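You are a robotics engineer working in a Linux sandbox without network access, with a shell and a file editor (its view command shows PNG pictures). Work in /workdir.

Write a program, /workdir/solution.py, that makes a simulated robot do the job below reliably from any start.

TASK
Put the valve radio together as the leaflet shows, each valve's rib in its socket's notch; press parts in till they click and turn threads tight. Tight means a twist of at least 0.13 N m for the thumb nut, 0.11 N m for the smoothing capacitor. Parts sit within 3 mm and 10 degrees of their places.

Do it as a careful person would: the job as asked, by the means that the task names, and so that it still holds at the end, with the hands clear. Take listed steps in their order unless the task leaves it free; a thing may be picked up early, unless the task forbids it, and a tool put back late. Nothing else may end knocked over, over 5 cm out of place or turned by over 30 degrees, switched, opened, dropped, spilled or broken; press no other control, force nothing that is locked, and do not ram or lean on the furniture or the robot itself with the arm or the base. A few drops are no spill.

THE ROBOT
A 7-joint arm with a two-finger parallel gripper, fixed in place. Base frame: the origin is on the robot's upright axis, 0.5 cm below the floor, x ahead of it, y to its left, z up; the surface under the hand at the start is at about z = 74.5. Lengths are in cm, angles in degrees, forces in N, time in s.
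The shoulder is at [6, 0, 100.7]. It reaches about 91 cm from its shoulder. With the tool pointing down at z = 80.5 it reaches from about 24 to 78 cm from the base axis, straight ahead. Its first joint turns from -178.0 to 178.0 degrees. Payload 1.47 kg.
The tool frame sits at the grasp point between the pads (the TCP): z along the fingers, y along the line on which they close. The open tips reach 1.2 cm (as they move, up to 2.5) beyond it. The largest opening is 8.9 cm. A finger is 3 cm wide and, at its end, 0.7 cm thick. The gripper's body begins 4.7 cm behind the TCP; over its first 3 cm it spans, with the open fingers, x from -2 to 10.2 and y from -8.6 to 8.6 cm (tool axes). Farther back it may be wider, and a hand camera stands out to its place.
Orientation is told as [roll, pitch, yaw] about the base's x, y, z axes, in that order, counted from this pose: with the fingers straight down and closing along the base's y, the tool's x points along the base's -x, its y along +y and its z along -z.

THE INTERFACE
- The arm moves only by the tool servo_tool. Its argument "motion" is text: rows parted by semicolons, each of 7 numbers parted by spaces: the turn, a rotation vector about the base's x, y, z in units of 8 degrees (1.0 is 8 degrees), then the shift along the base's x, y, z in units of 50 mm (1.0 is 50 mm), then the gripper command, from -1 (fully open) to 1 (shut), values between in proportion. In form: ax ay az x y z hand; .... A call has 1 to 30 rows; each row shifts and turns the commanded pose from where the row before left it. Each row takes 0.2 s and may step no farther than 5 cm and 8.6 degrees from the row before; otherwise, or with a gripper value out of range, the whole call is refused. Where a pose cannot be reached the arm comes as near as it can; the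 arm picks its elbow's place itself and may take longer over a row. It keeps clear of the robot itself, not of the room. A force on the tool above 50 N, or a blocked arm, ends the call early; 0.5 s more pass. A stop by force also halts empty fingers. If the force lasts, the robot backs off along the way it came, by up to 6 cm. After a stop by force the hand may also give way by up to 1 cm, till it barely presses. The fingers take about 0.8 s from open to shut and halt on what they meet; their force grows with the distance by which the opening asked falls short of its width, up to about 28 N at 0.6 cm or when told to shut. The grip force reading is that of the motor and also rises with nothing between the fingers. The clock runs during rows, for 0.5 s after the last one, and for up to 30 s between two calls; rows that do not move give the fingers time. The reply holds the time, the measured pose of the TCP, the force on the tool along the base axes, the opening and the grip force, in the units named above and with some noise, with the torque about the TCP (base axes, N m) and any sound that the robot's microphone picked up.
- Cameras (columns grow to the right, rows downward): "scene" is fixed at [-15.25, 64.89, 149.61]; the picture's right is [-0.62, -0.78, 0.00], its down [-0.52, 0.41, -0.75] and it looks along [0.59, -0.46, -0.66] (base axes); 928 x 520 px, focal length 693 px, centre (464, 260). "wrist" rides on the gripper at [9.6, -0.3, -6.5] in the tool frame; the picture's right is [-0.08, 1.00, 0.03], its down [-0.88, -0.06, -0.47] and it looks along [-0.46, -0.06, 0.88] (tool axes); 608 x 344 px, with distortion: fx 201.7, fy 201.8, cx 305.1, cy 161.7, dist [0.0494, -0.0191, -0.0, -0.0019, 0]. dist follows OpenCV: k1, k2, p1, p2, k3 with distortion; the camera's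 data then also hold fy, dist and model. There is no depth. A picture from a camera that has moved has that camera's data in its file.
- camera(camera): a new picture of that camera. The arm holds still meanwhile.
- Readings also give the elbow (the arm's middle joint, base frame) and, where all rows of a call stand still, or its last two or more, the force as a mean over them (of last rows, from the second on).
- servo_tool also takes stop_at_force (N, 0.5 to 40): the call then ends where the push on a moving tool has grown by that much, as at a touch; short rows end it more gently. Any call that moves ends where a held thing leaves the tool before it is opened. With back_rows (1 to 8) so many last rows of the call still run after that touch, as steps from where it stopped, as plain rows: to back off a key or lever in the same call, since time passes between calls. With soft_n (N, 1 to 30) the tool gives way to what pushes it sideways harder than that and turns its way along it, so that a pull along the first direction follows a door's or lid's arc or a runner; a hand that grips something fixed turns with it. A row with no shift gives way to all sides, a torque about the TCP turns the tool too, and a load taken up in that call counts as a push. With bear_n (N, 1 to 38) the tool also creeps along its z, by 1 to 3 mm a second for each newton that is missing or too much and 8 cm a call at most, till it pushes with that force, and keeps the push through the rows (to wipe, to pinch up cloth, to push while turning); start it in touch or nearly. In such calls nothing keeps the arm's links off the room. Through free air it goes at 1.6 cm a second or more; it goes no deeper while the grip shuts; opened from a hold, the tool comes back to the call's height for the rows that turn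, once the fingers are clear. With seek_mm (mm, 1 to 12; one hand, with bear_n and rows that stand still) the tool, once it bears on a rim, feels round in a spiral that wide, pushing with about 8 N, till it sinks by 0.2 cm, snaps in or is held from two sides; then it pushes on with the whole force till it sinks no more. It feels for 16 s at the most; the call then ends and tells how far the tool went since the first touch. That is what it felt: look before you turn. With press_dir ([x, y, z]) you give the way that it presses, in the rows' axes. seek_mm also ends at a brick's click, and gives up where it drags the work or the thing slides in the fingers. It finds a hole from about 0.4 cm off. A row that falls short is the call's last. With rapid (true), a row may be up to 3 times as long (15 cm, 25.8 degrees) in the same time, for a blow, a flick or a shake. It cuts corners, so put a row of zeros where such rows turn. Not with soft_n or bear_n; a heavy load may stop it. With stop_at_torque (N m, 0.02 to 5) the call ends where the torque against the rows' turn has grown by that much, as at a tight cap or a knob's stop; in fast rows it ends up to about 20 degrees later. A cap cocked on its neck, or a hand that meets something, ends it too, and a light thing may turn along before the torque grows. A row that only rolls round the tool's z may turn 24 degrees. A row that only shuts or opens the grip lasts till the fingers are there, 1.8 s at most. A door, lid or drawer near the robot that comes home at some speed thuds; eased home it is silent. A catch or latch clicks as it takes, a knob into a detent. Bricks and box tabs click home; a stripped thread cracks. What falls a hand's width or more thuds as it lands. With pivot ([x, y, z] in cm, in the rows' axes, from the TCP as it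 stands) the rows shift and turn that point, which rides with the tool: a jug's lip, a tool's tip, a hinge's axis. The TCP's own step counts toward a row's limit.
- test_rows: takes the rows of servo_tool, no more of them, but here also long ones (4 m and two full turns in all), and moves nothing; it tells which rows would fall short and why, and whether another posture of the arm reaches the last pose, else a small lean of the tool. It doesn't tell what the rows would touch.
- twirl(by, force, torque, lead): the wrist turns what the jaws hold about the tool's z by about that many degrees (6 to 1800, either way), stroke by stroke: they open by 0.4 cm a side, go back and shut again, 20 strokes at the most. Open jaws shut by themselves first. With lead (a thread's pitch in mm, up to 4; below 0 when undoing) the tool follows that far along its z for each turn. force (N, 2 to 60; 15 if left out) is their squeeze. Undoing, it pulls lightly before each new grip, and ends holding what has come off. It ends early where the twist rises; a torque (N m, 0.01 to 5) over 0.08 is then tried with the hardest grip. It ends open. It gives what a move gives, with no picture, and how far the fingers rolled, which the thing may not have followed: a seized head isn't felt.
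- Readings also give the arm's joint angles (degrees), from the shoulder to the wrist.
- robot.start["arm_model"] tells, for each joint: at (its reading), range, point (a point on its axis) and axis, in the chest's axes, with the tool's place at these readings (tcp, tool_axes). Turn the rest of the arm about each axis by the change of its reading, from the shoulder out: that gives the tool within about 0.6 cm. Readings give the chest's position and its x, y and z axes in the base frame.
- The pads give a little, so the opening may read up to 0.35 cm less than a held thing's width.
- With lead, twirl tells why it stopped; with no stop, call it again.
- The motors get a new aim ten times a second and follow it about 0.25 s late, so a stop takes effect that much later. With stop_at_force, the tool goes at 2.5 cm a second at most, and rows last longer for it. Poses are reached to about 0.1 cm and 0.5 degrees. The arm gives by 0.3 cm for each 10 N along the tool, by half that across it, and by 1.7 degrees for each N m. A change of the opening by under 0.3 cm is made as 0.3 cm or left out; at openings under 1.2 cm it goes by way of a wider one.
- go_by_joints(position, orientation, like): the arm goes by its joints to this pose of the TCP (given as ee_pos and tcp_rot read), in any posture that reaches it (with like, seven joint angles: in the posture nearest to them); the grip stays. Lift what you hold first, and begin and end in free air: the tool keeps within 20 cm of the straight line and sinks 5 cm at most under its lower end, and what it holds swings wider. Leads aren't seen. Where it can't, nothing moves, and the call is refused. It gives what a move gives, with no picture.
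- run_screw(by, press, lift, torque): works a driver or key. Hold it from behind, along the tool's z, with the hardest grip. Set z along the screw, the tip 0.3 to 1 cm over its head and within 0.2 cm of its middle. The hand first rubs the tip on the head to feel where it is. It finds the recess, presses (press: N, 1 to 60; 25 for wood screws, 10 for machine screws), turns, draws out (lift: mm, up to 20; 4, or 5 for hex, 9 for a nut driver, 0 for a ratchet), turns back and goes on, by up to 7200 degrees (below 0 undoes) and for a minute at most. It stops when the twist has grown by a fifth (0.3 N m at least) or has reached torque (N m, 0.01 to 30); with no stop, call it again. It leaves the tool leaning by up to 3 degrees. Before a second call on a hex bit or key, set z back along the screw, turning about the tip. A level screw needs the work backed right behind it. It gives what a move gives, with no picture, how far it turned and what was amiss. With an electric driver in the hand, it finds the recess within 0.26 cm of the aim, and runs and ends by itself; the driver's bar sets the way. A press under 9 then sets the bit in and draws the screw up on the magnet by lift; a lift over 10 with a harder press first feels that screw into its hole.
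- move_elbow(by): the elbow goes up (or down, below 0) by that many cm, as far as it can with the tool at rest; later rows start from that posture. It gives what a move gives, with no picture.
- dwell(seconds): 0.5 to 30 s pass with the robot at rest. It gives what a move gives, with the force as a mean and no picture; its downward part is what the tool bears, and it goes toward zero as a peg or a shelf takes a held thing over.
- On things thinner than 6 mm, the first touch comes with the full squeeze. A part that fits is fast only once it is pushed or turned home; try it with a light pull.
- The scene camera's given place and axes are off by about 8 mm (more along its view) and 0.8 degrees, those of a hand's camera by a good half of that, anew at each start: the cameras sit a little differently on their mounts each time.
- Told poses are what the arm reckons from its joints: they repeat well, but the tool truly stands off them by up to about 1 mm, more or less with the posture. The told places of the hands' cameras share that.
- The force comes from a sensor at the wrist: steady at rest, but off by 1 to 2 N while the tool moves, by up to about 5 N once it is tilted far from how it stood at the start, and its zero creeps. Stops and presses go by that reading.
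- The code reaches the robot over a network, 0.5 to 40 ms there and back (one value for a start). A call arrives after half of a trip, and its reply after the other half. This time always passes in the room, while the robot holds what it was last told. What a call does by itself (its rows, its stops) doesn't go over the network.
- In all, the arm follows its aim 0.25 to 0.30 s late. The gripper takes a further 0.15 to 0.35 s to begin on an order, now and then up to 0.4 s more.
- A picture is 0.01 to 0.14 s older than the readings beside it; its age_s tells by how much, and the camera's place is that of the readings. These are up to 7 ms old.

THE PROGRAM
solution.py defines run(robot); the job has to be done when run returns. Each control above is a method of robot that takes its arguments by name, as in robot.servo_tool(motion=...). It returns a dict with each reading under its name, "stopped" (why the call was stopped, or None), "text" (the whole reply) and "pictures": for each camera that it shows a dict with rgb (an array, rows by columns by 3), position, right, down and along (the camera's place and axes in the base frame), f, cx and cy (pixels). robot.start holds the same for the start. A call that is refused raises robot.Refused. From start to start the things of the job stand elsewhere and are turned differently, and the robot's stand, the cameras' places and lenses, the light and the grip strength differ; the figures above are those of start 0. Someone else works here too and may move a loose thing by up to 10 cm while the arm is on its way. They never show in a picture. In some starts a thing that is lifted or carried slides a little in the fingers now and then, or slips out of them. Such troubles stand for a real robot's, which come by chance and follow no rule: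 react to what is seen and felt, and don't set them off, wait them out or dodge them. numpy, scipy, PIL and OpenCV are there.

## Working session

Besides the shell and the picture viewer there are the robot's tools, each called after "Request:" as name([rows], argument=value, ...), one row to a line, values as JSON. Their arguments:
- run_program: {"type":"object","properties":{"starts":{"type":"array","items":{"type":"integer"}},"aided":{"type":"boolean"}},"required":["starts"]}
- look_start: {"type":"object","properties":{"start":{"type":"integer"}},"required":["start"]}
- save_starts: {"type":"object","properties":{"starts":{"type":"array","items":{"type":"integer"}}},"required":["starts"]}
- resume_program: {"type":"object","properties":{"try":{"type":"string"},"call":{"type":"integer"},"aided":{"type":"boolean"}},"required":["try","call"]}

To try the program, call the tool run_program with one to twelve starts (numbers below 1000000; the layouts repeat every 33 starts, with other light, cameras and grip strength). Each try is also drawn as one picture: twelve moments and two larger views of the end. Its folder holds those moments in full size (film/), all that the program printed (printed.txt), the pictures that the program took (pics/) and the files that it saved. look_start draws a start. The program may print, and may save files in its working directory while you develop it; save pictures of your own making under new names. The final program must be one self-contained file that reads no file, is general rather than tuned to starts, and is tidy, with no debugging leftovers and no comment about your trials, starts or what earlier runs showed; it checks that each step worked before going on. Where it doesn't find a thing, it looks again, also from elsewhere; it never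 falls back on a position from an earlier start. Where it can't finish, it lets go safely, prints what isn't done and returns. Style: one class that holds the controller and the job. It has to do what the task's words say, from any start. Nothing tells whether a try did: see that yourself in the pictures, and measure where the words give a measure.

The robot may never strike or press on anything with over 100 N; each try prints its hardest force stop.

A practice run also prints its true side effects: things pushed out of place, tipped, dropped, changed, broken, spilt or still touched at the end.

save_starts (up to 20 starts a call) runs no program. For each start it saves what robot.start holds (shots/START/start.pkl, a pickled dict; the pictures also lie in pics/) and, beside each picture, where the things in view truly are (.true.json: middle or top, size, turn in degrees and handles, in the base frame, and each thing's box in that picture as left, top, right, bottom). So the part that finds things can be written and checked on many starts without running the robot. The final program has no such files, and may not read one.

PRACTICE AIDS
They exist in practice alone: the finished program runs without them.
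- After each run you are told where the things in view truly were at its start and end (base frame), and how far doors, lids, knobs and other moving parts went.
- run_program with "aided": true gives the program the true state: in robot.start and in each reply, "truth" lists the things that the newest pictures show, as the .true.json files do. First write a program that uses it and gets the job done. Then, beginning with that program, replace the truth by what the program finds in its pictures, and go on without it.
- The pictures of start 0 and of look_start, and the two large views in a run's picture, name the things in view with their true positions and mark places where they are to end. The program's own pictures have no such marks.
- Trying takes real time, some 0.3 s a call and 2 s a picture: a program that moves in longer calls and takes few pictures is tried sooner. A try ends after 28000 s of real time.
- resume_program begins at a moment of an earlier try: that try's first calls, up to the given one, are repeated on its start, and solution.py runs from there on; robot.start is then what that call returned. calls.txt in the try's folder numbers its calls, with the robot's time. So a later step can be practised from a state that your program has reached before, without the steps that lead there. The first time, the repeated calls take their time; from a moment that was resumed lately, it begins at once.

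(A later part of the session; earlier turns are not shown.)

```bash
cd /workdir && cat src/e_arm.py src/f_motion.py
```

```text
# ---------------------------------------------------------------- the arm and its room

WIDEST = 8.9


def arm_of(start):
    model, chest = start["arm_model"], shift(start["chest position"])
    chest[:3, :3] = np.transpose(start["chest axes"])
    tool = shift(model["tcp"])
    tool[:3, :3] = Rotation.from_matrix(np.transpose(model["tool_axes"])).as_matrix()
    return Record(at=np.array(model["at"]), range=np.array(model["range"]), tool=chest @ tool,
                  points=apply(chest, model["point"]), axes=unit(model["axis"] @ chest[:3, :3].T))


def forward(arm, joints):
    """The tool's poses, and the joints' points and axes, for rows of joint angles."""
    steps = shift(arm.points) @ turn(arm.axes, joints - arm.at) @ shift(-arm.points)
    links = np.stack(list(itertools.accumulate(steps.swapaxes(0, 1), np.matmul)), 1)
    points = (links[..., :3, :3] @ arm.points[..., None])[..., 0] + links[..., :3, 3]
    return links[:, -1] @ arm.tool, points, (links[..., :3, :3] @ arm.axes[..., None])[..., 0]


def inverse(arm, poses, joints=None):
    """Joint angles with a high elbow for the tool's poses, and which of them are reached."""
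    if joints is None:
        wrist = poses[:, :3, 3] - 24.7 * poses[:, :3, 2] - arm.points[0]
        joints = np.tile([0, 0, 0, 110.0, 0, 70, 0], (len(poses), 1))
        joints[:, 0] = heading(wrist)
        joints[:, 1] = np.clip((norm(wrist[:, :2]) - 42) * 1.3, -40, 45)
        joints[:, 3] -= joints[:, 1]
        rest = inv(forward(arm, joints)[0]) @ poses
        joints[:, 6] = heading(np.c_[rest[:, 0, 0] + rest[:, 1, 1], rest[:, 1, 0] - rest[:, 0, 1]])
    joints = np.broadcast_to(joints, (len(poses), 7))
    ease = np.array([1, 1, 0.15, 1, 1, 1, 1])
    for _ in range(22):
        reached, points, axes = forward(arm, joints)
        error = np.c_[(poses - reached)[:, :3, 3] / 30, np.radians(turn_between(reached, poses))]
        rates = np.concatenate([np.cross(axes, reached[:, None, :3, 3] - points) / 30, axes], 2)
        rates *= ease[:, None]
        effort = np.linalg.solve(rates.swapaxes(1, 2) @ rates + 1e-3 * np.eye(6), error[..., None])
        step = np.degrees(rates @ effort)[..., 0] * ease
        step /= np.maximum(1, np.abs(step).max(1, keepdims=True) / 20)
        joints = np.clip(joints + step, arm.range[:, 0] + 4, arm.range[:, 1] - 4)
    free = (joints[:, 0] < 104) & (joints[:, 3] > 32) & (fold(joints) < 177)
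    return joints, free & (np.abs(joints[:, 6]) < 169) & (norm(error) < 2e-3)


def fold(joints):
    """How far the forearm is folded towards the shoulder, which it meets at about 180."""
    return joints[:, 3] + np.maximum(joints[:, [2, 4]], 0) @ (0.45, 0.08)


def strain(joints):
    """How awkward postures are: near a stop, stretched, folded or with a straight wrist."""
    waist, shoulder, _, elbow, twist, wrist, roll = joints.T
    excess = [(50 - elbow) / 15, (elbow - 150) / 15, (abs(twist) - 110) / 30, (20 - wrist) / 30,
              (abs(roll) - 145) / 15, (-30 - shoulder) / 10, (fold(joints) - 169) / 4,
              (waist + 0.6 * np.maximum(roll - 110, 0) - 97) / 10]
    return np.clip(excess, 0, 2).sum(0)


def arm_balls(arm, joints):
    """Balls that cover the forearm and the wrist."""
    _, points, axes = forward(arm, joints)
    wrist, flange = points[:, 5], points[:, 6]
    balls = [(wrist - axes[:, 4] * back, 6.8) for back in (5, 11, 18, 26, 34)]
    balls += [(wrist + axes[:, 5] * side, 5.5) for side in (-4, 4)]
    balls += [(flange + axes[:, 6] * out, size) for out, size in ((-9.7, 5.5), (-5.7, 5), (-1.5, 4.6))]
    return np.stack([centre for centre, _ in balls], 1), np.array([size for _, size in balls])


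def tip(width):
    """How far the finger tips reach beyond the TCP at an opening."""
    return np.sqrt(5.5 ** 2 - (width / 2 - 0.9) ** 2) - 3.0


def hand_balls(width, eye):
    """Balls (x, y, z, radius) in the tool's frame that cover the hand and its camera."""
    width = min(width, WIDEST)
    finger = [(x, 0.35, -z, 0.36) for x in (-1.2, -0.4, 0.4, 1.2) for z in (0.3, 1.1, 1.9, 2.7)]
    finger += [(x * side, *ball) for side in (-1, 1) for x, ball in
               ((0.8, (0.7, -3.7, 0.75)), (0.8, (1.3, -4.8, 1.0)), (0.5, (2.6, -6.1, 1.3)))]
    half = [ball + (0, width / 2, tip(width), 0) for ball in np.array(finger)]
    half += [(0, 0.3 * width + 4, tip(width) - 8.3, 1.8), (0, 2.2, -6.8, 2.2), (0, 2.8, -9.5, 3)]
    case = eye + (0.6, 0, -1)
    half += [(-4.4, 0.8, z, 1.5) for z in (-8.8, -10.5, -12.2)] + [(0, 3.3, -6.6, 1.9)]
    middle = [(0, 0, -6.8, 2.2), (0, 0, -10.5, 3.6), (0, 0, -13, 4.4), (0, -5.3, -17, 1.3)]
    middle += [(2.6, 0, -6.6, 1.9), (5, 0, -7.4, 2), (*case, 2.9)]
    middle += [(*(case + ((3.5, 0, -14) - case) * share), 1.6) for share in (0.35, 0.6, 0.85)]
    return np.concatenate([half, np.array(half) * (1, -1, 1, 1), middle])


def hand_model(width):
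    """The fingers and the palm, a little too large, as they hide things from the camera."""
    pieces, end = brick("mixed", 5, 12, -14, -4.6), tip(width)
    for side in (-1, 1):
        pieces += brick("mixed", 3.4, 1.4, end - 3.2, end + 0.2, (0, side * (width / 2 + 0.55)))
        pieces += brick("mixed", 3.6, 2.4, end - 5, end - 2.8, (0, side * (width / 2 + 1.05)))
        pieces += brick("mixed", 3.6, 4.6, -9, end - 4.4, (0, side * (width / 2 + 1.9)))
    return solid(pieces, 1)


def box_gap(offsets, half):
    out = np.abs(offsets) - half
    return norm(np.maximum(out, 0)) + np.minimum(out.max(-1), 0)


def gap_to(model, points, sizes):
    """The room between balls, given in a model's frame, and that model."""
    gaps = box_gap(points - model.middle, model.high - model.middle) - sizes
    near = gaps < 2.5
    if near.any():
        close = points[near][:, None]
        x, y, r0, z0, r1, z1 = model.cone[model.cone[:, 5] - model.cone[:, 3] > 0.05].T
        round_ = np.stack([np.hypot(close[..., 0] - x, close[..., 1] - y),
                           close[..., 2] - (z0 + z1) / 2], -1)
        pieces = np.c_[box_gap(close - model.box[:, :3], model.box[:, 3:]),
                       box_gap(round_, np.c_[np.maximum(r0, r1), (z1 - z0) / 2])]
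        gaps[near] = np.minimum(pieces.min(1) - np.broadcast_to(sizes, near.shape)[near], 2.5)
    return gaps


# ---------------------------------------------------------------- the job

class RadioBuilder:
    """Holds the controller and the job. A step that goes wrong raises RuntimeError."""

    def __init__(self, robot):
        self.robot, self.state = robot, robot.start
        self.arm = arm_of(robot.start)
        self.shoulder = self.arm.points[0]
        self.lens = lens_of(robot.start["pictures"]["wrist"])
        self.eye_told = inv(self.tool) @ self.camera_pose(robot.start["pictures"]["wrist"])
        self.eye_fix = np.eye(4)
        self.gain = np.ones(3, np.float32)
        self.palette = palette_of(COLOURS)
        self.table, self.scale, self.unknown_height = 74.5, 0.975, 30.0
        self.things, self.held, self.width = [], None, WIDEST
        self.aim, self.sounds = self.tool, ""
        self.setbacks, self.dice = 0, np.random.default_rng(0)
        self.bound_for, self.failures = self.tool, []
        self.lost, self.doubts = None, []
        self.felt_offset = 0.0  # how much higher things are felt than they are seen

    # ---- readings

    @property
    def tool(self):
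        pose = shift(self.state["ee_pos"])
        pose[:3, :3] = Rotation.from_euler("xyz", self.state["tcp_rot"], degrees=True).as_matrix()
        return pose @ DOWN

    @property
    def joints(self):
        return np.array(self.state["joint angles"], float)

    @property
    def eye(self):
        return self.eye_told @ self.eye_fix

    @staticmethod
    def camera_pose(data):
        pose = shift(data["position"])
        pose[:3, :3] = np.c_[data["right"], data["down"], data["along"]]
        return pose

    # ---- planning

    def room(self, points, sizes, ignore=(), slack=0.0):
        """The least room that rows of balls have; the table may be nearer by the slack."""
        gaps = points[..., 2] - sizes - self.table - self.unknown_height + slack
        low, high = points.min((0, 1)) - 10, points.max((0, 1)) + 10
        for thing in self.things:
            model = MODELS[thing.kind]
            middle = apply(thing.pose, model.middle * self.scale)
            far = norm(middle - np.clip(middle, low, high)) > norm(model.high - model.middle)
            if not (far or thing is self.held or any(thing is other for other in ignore)):
                local = apply(inv(thing.pose @ grow(self.scale)), points)
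                gaps = np.minimum(gaps, gap_to(model, local, sizes / self.scale) * self.scale)
        return gaps.min(1)

    def hand_room(self, poses, width=None, ignore=(), slack=0.0):
        """The room round the hand at poses; all but the fingers' ends are given some to spare."""
        balls = hand_balls(self.width if width is None else width, self.eye[:3, 3])
        points = balls[:, :3] @ poses[:, :3, :3].swapaxes(1, 2) + poses[:, None, :3, 3]
        sizes = balls[:, 3] + 0.3 * (balls[:, 3] > 1.2)
        column = norm(points[..., :2] - self.shoulder[:2]) - sizes - 9.5
        return np.minimum(self.room(points, sizes, ignore, slack), column.min(1))

    def load_room(self, poses, slack):
        if self.held is None:
            return np.full(len(poses), np.inf)
        points = MODELS[self.held.kind].points
        points = apply(self.held.grip, points[::len(points) // 70 + 1] * self.scale)
        points = points @ poses[:, :3, :3].swapaxes(1, 2) + poses[:, None, :3, 3]
        return self.room(points, 0.0, slack=slack)

    def arm_room(self, joints):
        return self.room(*arm_balls(self.arm, joints)) - 1.0

    def body_room(self, poses, joints, slack=0.0):
        return np.min([self.hand_room(poses, slack=slack), self.load_room(poses, slack),
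                       self.arm_room(joints)], 0)

    def choose(self, poses, costs, room_of, need, wish=1.5, back=0.0, most_roll=180.0):
        """The cheapest of the tool's poses that has room and is within reach, or None.

        The arm must also be able to draw back from it by as much as is asked. After setbacks
        the choice is varied, so that what failed is not simply done again.
        """
        costs = costs + 0.3 * self.setbacks * self.dice.random(len(costs))
        for failed in self.failures:
            alike = np.abs(np.sum(poses[:, :3, 1:3] * failed[:3, 1:3], 1)).min(1) > 0.95
            costs = costs + 2.0 * (alike & (distance(poses, failed) < 6))
        best, order = None, np.argsort(costs)
        for first in range(0, len(order), 150):
            batch = order[first:first + 150]
            if costs[batch[0]] >= (best.cost if best else np.inf):
                break
            room = room_of(poses[batch])
            batch, room = batch[room > need], room[room > need]
            if not len(batch):
                continue
            joints, reached = inverse(self.arm, poses[batch])
            if back:
                reached &= inverse(self.arm, poses[batch] @ shift(-back * Z), joints)[1]
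            reached &= (self.arm_room(joints) > 0.5) & (np.abs(joints[:, 6]) < most_roll)
            total = costs[batch] + strain(joints) + np.abs(joints - self.joints).max(1) / 300
            total += np.where(reached, 2 * np.clip((wish - room) / (wish - need), 0, 1) ** 2, np.inf)
            at = total.argmin()
            if total[at] < (best.cost if best else np.inf):
                best = Record(index=batch[at], pose=poses[batch[at]], joints=joints[at], cost=total[at])
        return best

    # ---- moving

    def command(self, control, **arguments):
        """Runs one of the robot's controls; tells why it was stopped, if it was."""
        try:
            self.state = getattr(self.robot, control)(**arguments)
        except self.robot.Refused as refusal:
            raise RuntimeError(f"{control} was refused: {refusal}") from refusal
        self.aim = self.tool
        self.sounds += str(self.state.get("heard") or "")
        return self.state["stopped"]

    def run_rows(self, rows, jaw=None, **options):
        """Sends rows of turn (degrees) and shift (cm); tells why they stopped, if they did."""
        jaw = (1.0 if self.held else 1 - 2 * self.width / WIDEST) if jaw is None else jaw
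        aim = self.aim
        for first in range(0, len(rows), 30):
            text = "; ".join(" ".join(f"{value:.5f}" for value in (*row[:3] / 8, *row[3:] / 5, jaw))
                             for row in rows[first:first + 30])
            if self.command("servo_tool", motion=text, **options):
                return self.state["stopped"]
        for row in rows:
            aim = shift(row[3:]) @ turned(aim, row[:3])
        # Rows count from the commanded pose, round which the readings scatter.
        if distance(aim, self.tool) < 0.2 and norm(turn_between(aim, self.tool)) < 1:
            self.aim = blend(aim, self.tool, 0.3)
        return None

    def stay(self, count=1, **options):
        return self.run_rows([np.zeros(6)] * count, **options)

    def rows_through(self, goals, step=4.0, swing=8.0):
        rows = []
        for a, b in zip([self.aim] + goals, goals):
            whole = np.r_[turn_between(a, b), (b - a)[:3, 3]]
            count = int(max(norm(whole[:3]) / swing, norm(whole[3:]) / step)) + 1
            rows += [whole / count] * count
        return rows

    def glide(self, *goals, step=4.0):
        """Moves in straight lines through free air."""
        if self.run_rows(self.rows_through(list(goals), step)):
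            raise RuntimeError(f"a move was stopped: {self.state['stopped']}")
        if distance(goals[-1], self.tool) > 1.0 or norm(turn_between(goals[-1], self.tool)) > 4:
            raise RuntimeError("a move fell short")

    def lack_of_room(self, joints):
        """How much room a way through these postures lacks. Away from its ends it is to pass
        over whatever may stand on the table."""
        poses = forward(self.arm, joints)[0]
        room = self.body_room(poses, joints)
        need = np.min([room[end] - 0.25 + distance(poses, poses[end]) / 12 for end in (0, -1)], 0)
        lack = (np.minimum(need, 1.8) - room).max()
        abroad = np.min([norm((poses - poses[end])[:, :2, 3]) for end in (0, -1)], 0) > 9
        if abroad.any() and lack < 1:
            slack = min(0.0, self.unknown_height - 7)
            return max(lack, -self.body_room(poses[abroad], joints[abroad], slack).min())
        return lack

    def raised(self, pose, height):
        """The pose lifted till the hand and its load are that high over the table."""
        lowest = (apply(pose, hand_balls(self.width, self.eye[:3, 3])[:, :3])[:, 2] - 1.5).min()
        if self.held:
            points = apply(pose @ self.held.grip, MODELS[self.held.kind].points * self.scale)
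            lowest = min(lowest, points[:, 2].min())
        rise = max(0.0, self.table + height - lowest)
        out = (pose[:3, 3] - 24.7 * pose[:3, 2] - self.shoulder) * (1, 1, 0)
        return shift(rise * (Z - 0.3 * (norm(out) > 62) * unit(out))) @ pose

    def lifts(self, pose, joints):
        """Postures, from low to high, by way of which the arm can come to a pose or leave it."""
        poses = np.array([pose @ shift(-6 * Z), *(self.raised(pose, up) for up in (9, 14, 20, 28))])
        postures, reached = inverse(self.arm, poses, joints)
        reared = [joints - (0, angle, 0, 0, 0, 0, 0) for angle in (10, 22, 40)
                  if joints[1] - angle > -40]
        return [joints, *postures[reached], *reared, np.r_[joints[0], 0, 0, 95, joints[4:]]]

    def swing(self, a, b):
        """Goes from one posture to another, in parts if the tool would swing wide or sag."""
        poses = forward(self.arm, np.linspace(a, b, int(norm(a - b) / 12) + 3))[0]
        places = poses[:, :3, 3]
        if np.abs(a - b).max() < 0.5:
            return
        if self.held:
            self.glide(*poses[1:])
        elif (norm(places - np.linspace(places[0], places[-1], len(places))).max() > 13
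              or places[:, 2].min() < places[[0, -1], 2].min() - 3):
            self.swing(a, (a + b) / 2)
            self.swing((a + b) / 2, b)
        else:
            angles = Rotation.from_matrix((poses[-1] @ DOWN)[:3, :3]).as_euler("xyz", degrees=True)
            try:
                self.command("go_by_joints", position=places[-1].tolist(),
                             orientation=angles.tolist(), like=b.tolist())
            except RuntimeError:
                self.glide(*poses[1:])
            if self.state["stopped"]:
                raise RuntimeError(f"a move was stopped: {self.state['stopped']}")
        if np.abs(self.joints - b)[3:].max() > 15: log("POSTURE", b, self.joints)  #dev

    def level_ways(self, goal, joints):
        """Ways, from low to high, that rise, go across and come down: their poses and postures."""
        shares = np.linspace(0, 1, int(norm(joints - self.joints) / 12) + 2)
        swung = forward(self.arm, np.linspace(self.joints, joints, len(shares)))[0]
        for height, bulge in itertools.product((0, 8, 11, 14, 17), (0, 1)):
            a, b = self.raised(self.tool, height), self.raised(goal, height)
            bow = (swung - np.linspace(swung[0], swung[-1], len(shares)))[:, :3, 3] * (1, 1, 0)
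            across = swung.copy()
            across[:, :3, 3] = np.linspace(a, b, len(shares))[:, :3, 3] + bulge * bow
            poses = np.array([self.tool, a, *across[1:-1], b, goal])
            seeds = self.joints + np.outer([0, *shares, 1], joints - self.joints)
            postures, reached = inverse(self.arm, poses, seeds)
            if reached[1:].all() and np.abs(postures - seeds).max() < 40:
                yield list(poses[1:]), postures

    def joint_ways(self, goal, joints):
        """Ways, the shortest first, from posture to posture."""
        routes = np.array([(self.joints, a, b, joints) for a, b in itertools.product(
            self.lifts(self.tool, self.joints), self.lifts(goal, joints))])
        for route in routes[np.argsort(norm(np.diff(routes, axis=1)).sum(1))]:
            yield None, route

    def travel(self, goal, joints):
        """Takes the tool to a pose in free air, in about that posture. A load is carried low."""
        self.bound_for, joints = goal, inverse(self.arm, goal[None], joints)[0][0]
        ways, change, best = self.joint_ways(goal, joints), np.abs(joints - self.joints), (1.0,)
        if self.held or (change.max() < 75 and change[2] < 15):
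            ways = itertools.chain(self.level_ways(goal, joints), ways)
        for poses, route in ways:
            lack = self.lack_of_room(np.concatenate([np.linspace(a, b, int(norm(a - b) / 3) + 2)
                                                     for a, b in zip(route, route[1:])]))
            best = (lack, poses, route) if lack < best[0] else best
            if lack < 0:
                break
        if len(best) == 1:
            raise RuntimeError("there is no free way for the arm")
        if best[0] > 0: log("TIGHT WAY", best[0])  #dev
        _, poses, route = best
        if poses:
            self.glide(*poses)
        else:
            for a, b in zip(route, route[1:]):
                self.swing(a, b)

    # ---- looking

    def snap(self):
        """A picture of the hand camera, with a mask of what the fingers leave open."""
        data = self.robot.camera(camera="wrist")["pictures"]["wrist"]
        picture = Record(lens=self.lens, rgb=data["rgb"], told=self.camera_pose(data),
                         hand=hand_model(self.state["opening"]))
        return self.develop(picture)

    def develop(self, picture):
        """Applies the camera's mount and colour cast, and notes how high what hides the table is."""
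        picture.pose, picture.image = picture.told @ self.eye_fix, picture.rgb * self.gain
        scene = [(picture.hand, inv(self.eye))] + [self.shown(picture, thing) for thing in self.things
                                                   if thing.kind in ("chassis", "leaflet")]
        rays = self.lens.rays.reshape(-1, 3)
        depth, _, owner = cast(scene, rays)
        heights = apply(picture.pose, rays * np.minimum(depth, 999)[:, None])[:, 2]
        cover = np.float32(np.select([owner < 0, owner == 0], [0, 9999], heights))
        cover = cv2.resize(cover.reshape(self.lens.rays.shape[:2]), self.lens.size)
        picture.cover = np.pad(cover[2:-2, 2:-2], 2, constant_values=9999)
        return picture

    def shown(self, picture, thing):
        return MODELS[thing.kind], inv(picture.pose) @ thing.pose @ grow(self.scale)

    def viewpoint(self, target, away, bearing=0.0, slant=0.0, spin=None):
        """A pose for looking at a point from about that distance, bearing and slant, or None."""
        more, swerve, tilt, roll = combos((0, 3, 7, 12), (0, -18, 18, -36, 36),
                                          (0, -18, 18, -36, 36), range(0, 360, 30))
        cameras = (shift(target) @ turn(Z, bearing) @ turn(Y, slant + tilt) @ turn(X, swerve)
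                   @ shift((away + more)[:, None] * Z) @ turn(Z, roll) @ DOWN @ turn(X, -5))
        poses = cameras @ inv(self.eye)
        costs = more / 5 + np.hypot(swerve, tilt) / 20 + (lean(-poses[:, :3, 2]) / 60) ** 2
        if spin is not None:
            costs += np.abs(wrap(heading(poses[:, :3, 0]) - spin)) / 60
        return self.choose(poses, costs, self.hand_room, 1.5, 2.4)

    def look_from(self, viewpoint):
        if viewpoint is None:
            raise RuntimeError("there is no place to look from")
        self.travel(viewpoint.pose, viewpoint.joints)
        self.stay()
        return self.snap()

    def look_at(self, *view):
        return self.look_from(self.viewpoint(*view))

    def looks(self, views):
        """The pictures from those of the views that are within reach."""
        return list(map(self.look_from, filter(None, itertools.starmap(self.viewpoint, views))))

    def around(self, picture, thing):
        """What may hide a thing in a picture, or lie behind it."""
        others = [other for other in self.things if other is not thing and other is not self.held
                  and norm((other.pose - thing.pose)[:3, 3]) < 32]
        scene = [self.shown(picture, other) for other in others]
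        if self.held and self.held is not thing:
            scene.append((MODELS[self.held.kind], inv(self.eye) @ self.held.grip @ grow(self.scale)))
        return scene + [(picture.hand, inv(self.eye))]
```

```bash
cd /workdir && cat src/g_survey.py src/h_parts.py
```

```text
    # ---- finding the things

    def spot_at(self, radius, bearing):
        """The point of the table at that distance and bearing from the shoulder."""
        return np.r_[self.shoulder[:2], self.table] + radius * turn(Z, bearing)[:3, 0]

    def calibrate(self, pictures, reaches):
        """Fits the chassis's place and size, the table's height and the camera's mount at once."""
        pose, scale, mount = self.chassis.pose, self.scale, self.eye_fix

        def bracket(x):
            return mount @ shift(x[5:8]) @ turn(x[8:11])

        def place(x, picture):
            moved = shift(x[:3]) @ pose @ turn(Z, x[3])
            return inv(picture.told @ bracket(x)) @ moved @ grow(scale + x[4])

        fit = fit_edges(pictures, MODELS["chassis"], place,
                        [self.around(picture, self.chassis) for picture in pictures],
                        [1, 1, 1, 3, 0.03, 0.3, 0.3, 0.7, 0.3, 0.3, 0.3], self.palette, reaches)
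        self.chassis.pose = shift(fit.x[:3]) @ pose @ turn(Z, fit.x[3])
        self.table, self.scale, self.eye_fix = self.chassis.pose[2, 3], scale + fit.x[4], bracket(fit.x)
        for picture in pictures:
            self.develop(picture)
        log("calibrate", fit.support, fit.x, fit.doubt * 10)  #dev
        return fit.support

    def balance(self, pictures):
        """Takes the colour cast from the grey deck, then the colour of the table round it."""
        grid = level_grid((0, 0), 40, 0.5, 0)
        edge = (np.abs(grid[..., :2]) - (18, 10)).max(-1)
        grid[edge < 0, 2] = DECK
        plan, weight = plan_view(pictures, [np.float32(picture.rgb) for picture in pictures],
                                 apply(self.chassis.pose, grid * self.scale))
        self.gain = COLOURS[PAINT["deck"]] / np.median(plan[(edge < -1) & (weight > 0.01)], 0)
        beside = (edge > 3) & (np.abs(grid[..., 1] - 5) < 15) & (weight > 0.001)
        table = commonest(cv2.blur(plan, (3, 3))[beside]) * self.gain
        self.palette = palette_of(np.vstack([table, COLOURS[1:]]))
        self.chart = likeness_chart(table)
        for picture in pictures:
            self.develop(picture)

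    def find_chassis(self):
        pictures, self.things, self.unknown_height = [], [], 30.0
        for radius, bearings in ((40, (60, 15, -30)), (52, (-55, -10, 35, 80))):
            pictures += [self.look_at(self.spot_at(radius, bearing), 44) for bearing in bearings]
            score, pose = spot_chassis(pictures, self.shoulder, self.table, self.palette)
            log("chassis", score, pose[:3, 3], heading(pose[:3, 0]))  #dev
            if score > 0.5:
                break
        else:
            raise RuntimeError("the chassis was not found")
        self.chassis = Record(kind="chassis", pose=pose)
        self.things = [self.chassis]
        self.balance(pictures)
        self.calibrate(pictures, (5, 3, 2))
        keep("high", pictures)  #dev
        pose, along = self.chassis.pose, heading(self.chassis.pose[:3, 0])
        fronts = [self.look_at(apply(pose, (side * 4, 14, 8)), 42, along - 90 + side * 25, 40)
                  for side in (1, 0, -1)]
        score, sheet = spot_leaflet(fronts, pose)
        self.things.append(Record(kind="leaflet", pose=sheet))
        self.unknown_height = 9.0
        close = [self.look_at(apply(pose, (x, 1, DECK)), 19, along + bearing, slant, along + spin)
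                 for x, bearing, slant, spin in ((-7, 225, 40, 225), (-3, 180, 20, 180), (0, 90, 25, 90),
                                                 (3, 0, 20, 0), (5, -45, 40, -45))]
        self.things.pop()
        self.balance(pictures + close)
        if not any(self.calibrate(pictures + fronts + close, (reach, 10, 6, 3, 2)) > 0.6
                   for reach in (14, 20, 28)):
            raise RuntimeError("the chassis does not look as it should")
        self.leaflet = Record(kind="leaflet", pose=spot_leaflet(fronts, self.chassis.pose)[1])
        self.things.append(self.leaflet)
        log("leaflet", score, inv(self.chassis.pose) @ self.things[1].pose[:, 3])  #dev
        keep("fronts", fronts); keep("close", close)  #dev
        self.overview = [self.develop(picture) for picture in pictures]
        self.map_table(self.overview)

    def middle(self, thing):
        return apply(thing.pose, MODELS[thing.kind].middle * self.scale)

    def refine(self, thing, pictures, reaches=(9, 5, 3, 2), spread=None, frame=None):
        """A thing's pose as the pictures show it, with a grade from 0 to 1 for how well it fits."""
        model, size, middle = MODELS[thing.kind], grow(self.scale), self.middle(thing)
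        if len(pictures) > 1:
            pictures = [p for p in pictures if sample(p, p.cover, middle[None, None])[1].all()]
        pictures = sorted(pictures, key=lambda p: norm(p.pose[:3, 3] - middle))[:4]
        if not pictures:
            return Record(kind=thing.kind, pose=thing.pose, grade=0.0, support=0.0, views=0)
        others = [self.around(picture, thing) for picture in pictures]
        if spread is None:
            tilt = 0.01 if lean(thing.pose[:3, 2]) < 1 else 6
            askew = self.on_deck(middle) or (thing.kind == "dial" and self.setbacks)
            spread = (1, 1, 0.8, 15, 15, 12) if askew else (1, 1, 0.2, tilt, tilt, 12)
        frame = shift(middle) if frame is None else frame

        def moved(x):
            return frame @ shift(x[:3]) @ turn(x[3:]) @ inv(frame) @ thing.pose

        paints, colours = colours_seen(pictures, model, thing.pose @ size, others)
        local = self.palette.colours.copy()
        for paint in np.unique(paints):
            local[paint] = 0.3 * local[paint] + 0.7 * np.median(colours[paints == paint], 0)
        fit = fit_edges(pictures, model, lambda x, picture: inv(picture.pose) @ moved(x) @ size,
                        others, spread, palette_of(local), reaches)
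        paints, colours = colours_seen(pictures, model, moved(fit.x) @ size, others)
        grade = fit.support * agreement(paints, colours, self.chart)
        return Record(kind=thing.kind, pose=moved(fit.x), grade=grade, support=fit.support, views=len(pictures), fit=fit)  #dev
        return Record(kind=thing.kind, pose=moved(fit.x), grade=grade, support=fit.support,
                      views=len(pictures))

    def map_table(self, pictures):
        """Notes where the table is bare, and how far each point lies inside its edge."""
        self.plan = level_grid(self.chassis.pose[:2, 3], 75, 0.5, self.table)
        image = plan_view(pictures, [picture.image for picture in pictures], self.plan, 16)[0]
        miss = (tones(cv2.blur(image, (3, 3))) - tones(self.palette.colours[0])) / (0.4, 0.09, 0.11)
        labels = ndimage.label(ndimage.binary_opening(norm(miss) < 1, iterations=3))[0]
        bare = labels == np.bincount(labels[labels > 0]).argmax()
        top = cv2.fillConvexPoly(0 * np.uint8(bare), cv2.convexHull(cv2.findNonZero(np.uint8(bare))), 1)
        self.inland = (ndimage.distance_transform_edt(top) - ndimage.distance_transform_edt(1 - top)) / 2

    def from_edge(self, points):
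        at = (points - self.plan[0, 0]) / 0.5
        return ndimage.map_coordinates(self.inland, [at[..., 1], at[..., 0]], order=1, mode="nearest")

    def over(self, thing, points):
        """Which of the points lie within a thing's outline, as seen from above."""
        local = apply(inv(thing.pose), points)[..., :2] / self.scale
        return np.all(np.abs(local) < MODELS[thing.kind].high[:2], -1)

    def on_deck(self, points):
        return self.over(self.chassis, points)

    def grounds(self, grid, fallen=False):
        """What a part may rest on: paint, height, and the points of the grid that are open."""
        behind = apply(inv(self.leaflet.pose), grid)
        hidden = (behind[..., 2] < 1) & (np.abs(behind[..., 0]) < 25.5)
        grounds = [("table", 0.0, (self.from_edge(grid) > 0.4) & ~hidden)]
        for thing in self.things:
            if thing.kind == "block":
                grounds.append(("wood", BLOCK_TOP, self.over(thing, grid)))
            elif fallen and thing.kind == "chassis":
                grounds.append(("deck", DECK + 0.3, self.over(thing, grid)))
            elif fallen and thing.kind == "dial" and hasattr(thing, "seat"):
                grounds.append(("brown", 7.9, self.over(thing, grid)))
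        for _, height, inside in grounds:
            points = grid.reshape(-1, 1, 3) + (height * self.scale + 1.6) * Z
            inside &= self.room(points, 0.0, slack=99).reshape(inside.shape) > 0.4
        return [ground for ground in grounds if ground[2].any()]

    def foreseen(self, picture, codes):
        """For each pixel, from 0 to 1: how well its colour suits what is known to be about there."""
        scene = [self.shown(picture, thing) for thing in self.things if thing.kind != "leaflet"]
        paints = cast(scene, self.lens.rays.reshape(-1, 3))[1].reshape(self.lens.rays.shape[:2])
        paints = cv2.resize(np.uint8(paints), self.lens.size, interpolation=cv2.INTER_NEAREST)
        return np.max([self.chart[np.roll(paints, step, (0, 1)), codes]
                       for step in itertools.product((-2, 2), repeat=2)], 0)

    def candidates(self, kinds, pictures, middle, half, spare=2, fallen=False):
        """Graded guesses, the best first, at parts of these kinds round a point of the table."""
        grid = level_grid(middle, half, 0.3 if half > 9 else 0.2, self.table)
        codes = [colour_codes(picture.image) for picture in pictures]
        novel = [1 - 0.85 * self.foreseen(*pair) for pair in zip(pictures, codes)]

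        @functools.cache
        def layer(paint, height):
            maps = [self.chart[paint, code] * weight for code, weight in zip(codes, novel)]
            return plan_view(pictures, maps, grid + height * Z, 2 if "dial" in kinds else 6)[0]

        found = []
        grounds = self.grounds(grid, fallen) if pictures else []
        for kind, (ground, floor, allowed) in itertools.product(set(kinds), grounds):
            count = kinds.count(kind) + spare * (ground in ("table", "deck"))
            for rest, odds in stances(kind, ground, fallen):
                rest = grow(self.scale) @ shift(floor * Z) @ rest
                for score, pose in propose(kind, rest, layer, grid, allowed,
                                           self.palette.contrast[PAINT[ground]], count):
                    guess = self.refine(Record(kind=kind, pose=pose @ grow(1 / self.scale)), pictures)
                    guess.rank = guess.grade * score * odds
                    guess.score = score  #dev
                    found.append(guess)
        return sorted(found, key=lambda guess: -guess.rank)

    def missing(self):
        kinds = list(KIT)
        for thing in self.things:
            if thing.kind in kinds:
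                kinds.remove(thing.kind)
        return kinds

    def is_new(self, guess):
        """Whether a guess is of a missing kind and clear of the things that are known."""
        model = MODELS[guess.kind]
        spine = np.linspace(0.2, 0.8, 3)[:, None] * (model.high - model.low) * Z + model.low * Z
        spine = apply(guess.pose, spine * self.scale)[None]
        below = [thing for thing in self.things if thing.kind in ("block", "chassis")]
        return guess.kind in self.missing() and self.room(spine, 0.0, below, 99)[0] > 0

    def take_stock(self, pictures, middle, half):
        """Adds the missing things that the pictures show; a doubtful one gets a close look."""
        for least, kinds, spare in ((0.5, LARGE, 2), (0.1, LARGE, 2), (0.52, KIT, 2), (0.2, KIT, 3),
                                    (0.1, KIT, 5)):
            kinds, misses = [kind for kind in self.missing() if kind in kinds], []
            for guess in kinds and self.candidates(kinds, pictures, middle, half, spare,
                                                   self.setbacks > 0):
                at = self.middle(guess)
                tried = [norm(at - place) < 3 for kind, place in misses if kind == guess.kind]
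                if guess.grade > least and self.is_new(guess) and not any(tried) and len(tried) < 3:
                    if guess.grade < 0.5 or guess.views < 2 or guess.kind == "clear":
                        misses.append((guess.kind, at))
                        guess = self.close_look(guess)
                    if guess and self.is_new(guess):
                        self.things.append(guess)
                        log("stock", guess.kind, guess.grade, self.middle(guess), lean(guess.pose[:3, 2]))  #dev

    def close_views(self, thing):
        """Pictures from near by, towards a lying part's two ends or from both sides."""
        middle, axis = self.middle(thing), thing.pose[:3, 2]
        bearing = heading(axis) if lean(axis) > 45 else heading(middle - self.shoulder) + 90
        away = 13 + 0.6 * norm(MODELS[thing.kind].high - MODELS[thing.kind].middle)
        return self.looks((middle, away, bearing, slant) for slant in (32, -32))

    def close_look(self, guess, again=True):
        """The thing that is near a guess, if close pictures show one of its kind."""
        known = any(guess is thing for thing in self.things)
        self.things.append(guess)
        pictures = self.close_views(guess)
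        self.forget(guess)
        large = guess.kind in LARGE
        best = self.refine(guess, pictures)
        for found in self.candidates([guess.kind], pictures, self.middle(guess), 16 if large else 7,
                                     0 if large else 1, self.setbacks > 0)[:1]:
            best = found if found.grade > best.grade - 0.1 else best
        keep_look(self, guess, pictures, best)  #dev
        aslant = abs(best.pose[:3, 2] @ guess.pose[:3, 2]) < 0.8
        moved = aslant or norm(self.middle(best) - self.middle(guess)) > 2
        if best.grade < LEAST_GRADE.get(guess.kind, 0.33) * (0.7 if known and not moved else 1):
            return None
        best.pictures = pictures
        return self.close_look(best, False) if again and moved else best

    def survey(self, offset=0.0):
        """Looks over the table round the chassis, row by row, for whatever is missing."""
        spots = [(x * way + offset, y + offset / 2, 0) for y, way in ((-10, 1), (7, -1), (24, 1))
                 for x in (-46, -24, -2, 20, 42)]
        pictures = self.looks((spot, 26) for spot in apply(self.chassis.pose, spots))
        self.map_table(pictures + self.overview)
        if not offset: keep("low", pictures); keep_state(self)  #dev
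        self.take_stock(pictures, self.chassis.pose[:3, 3], 64)
```

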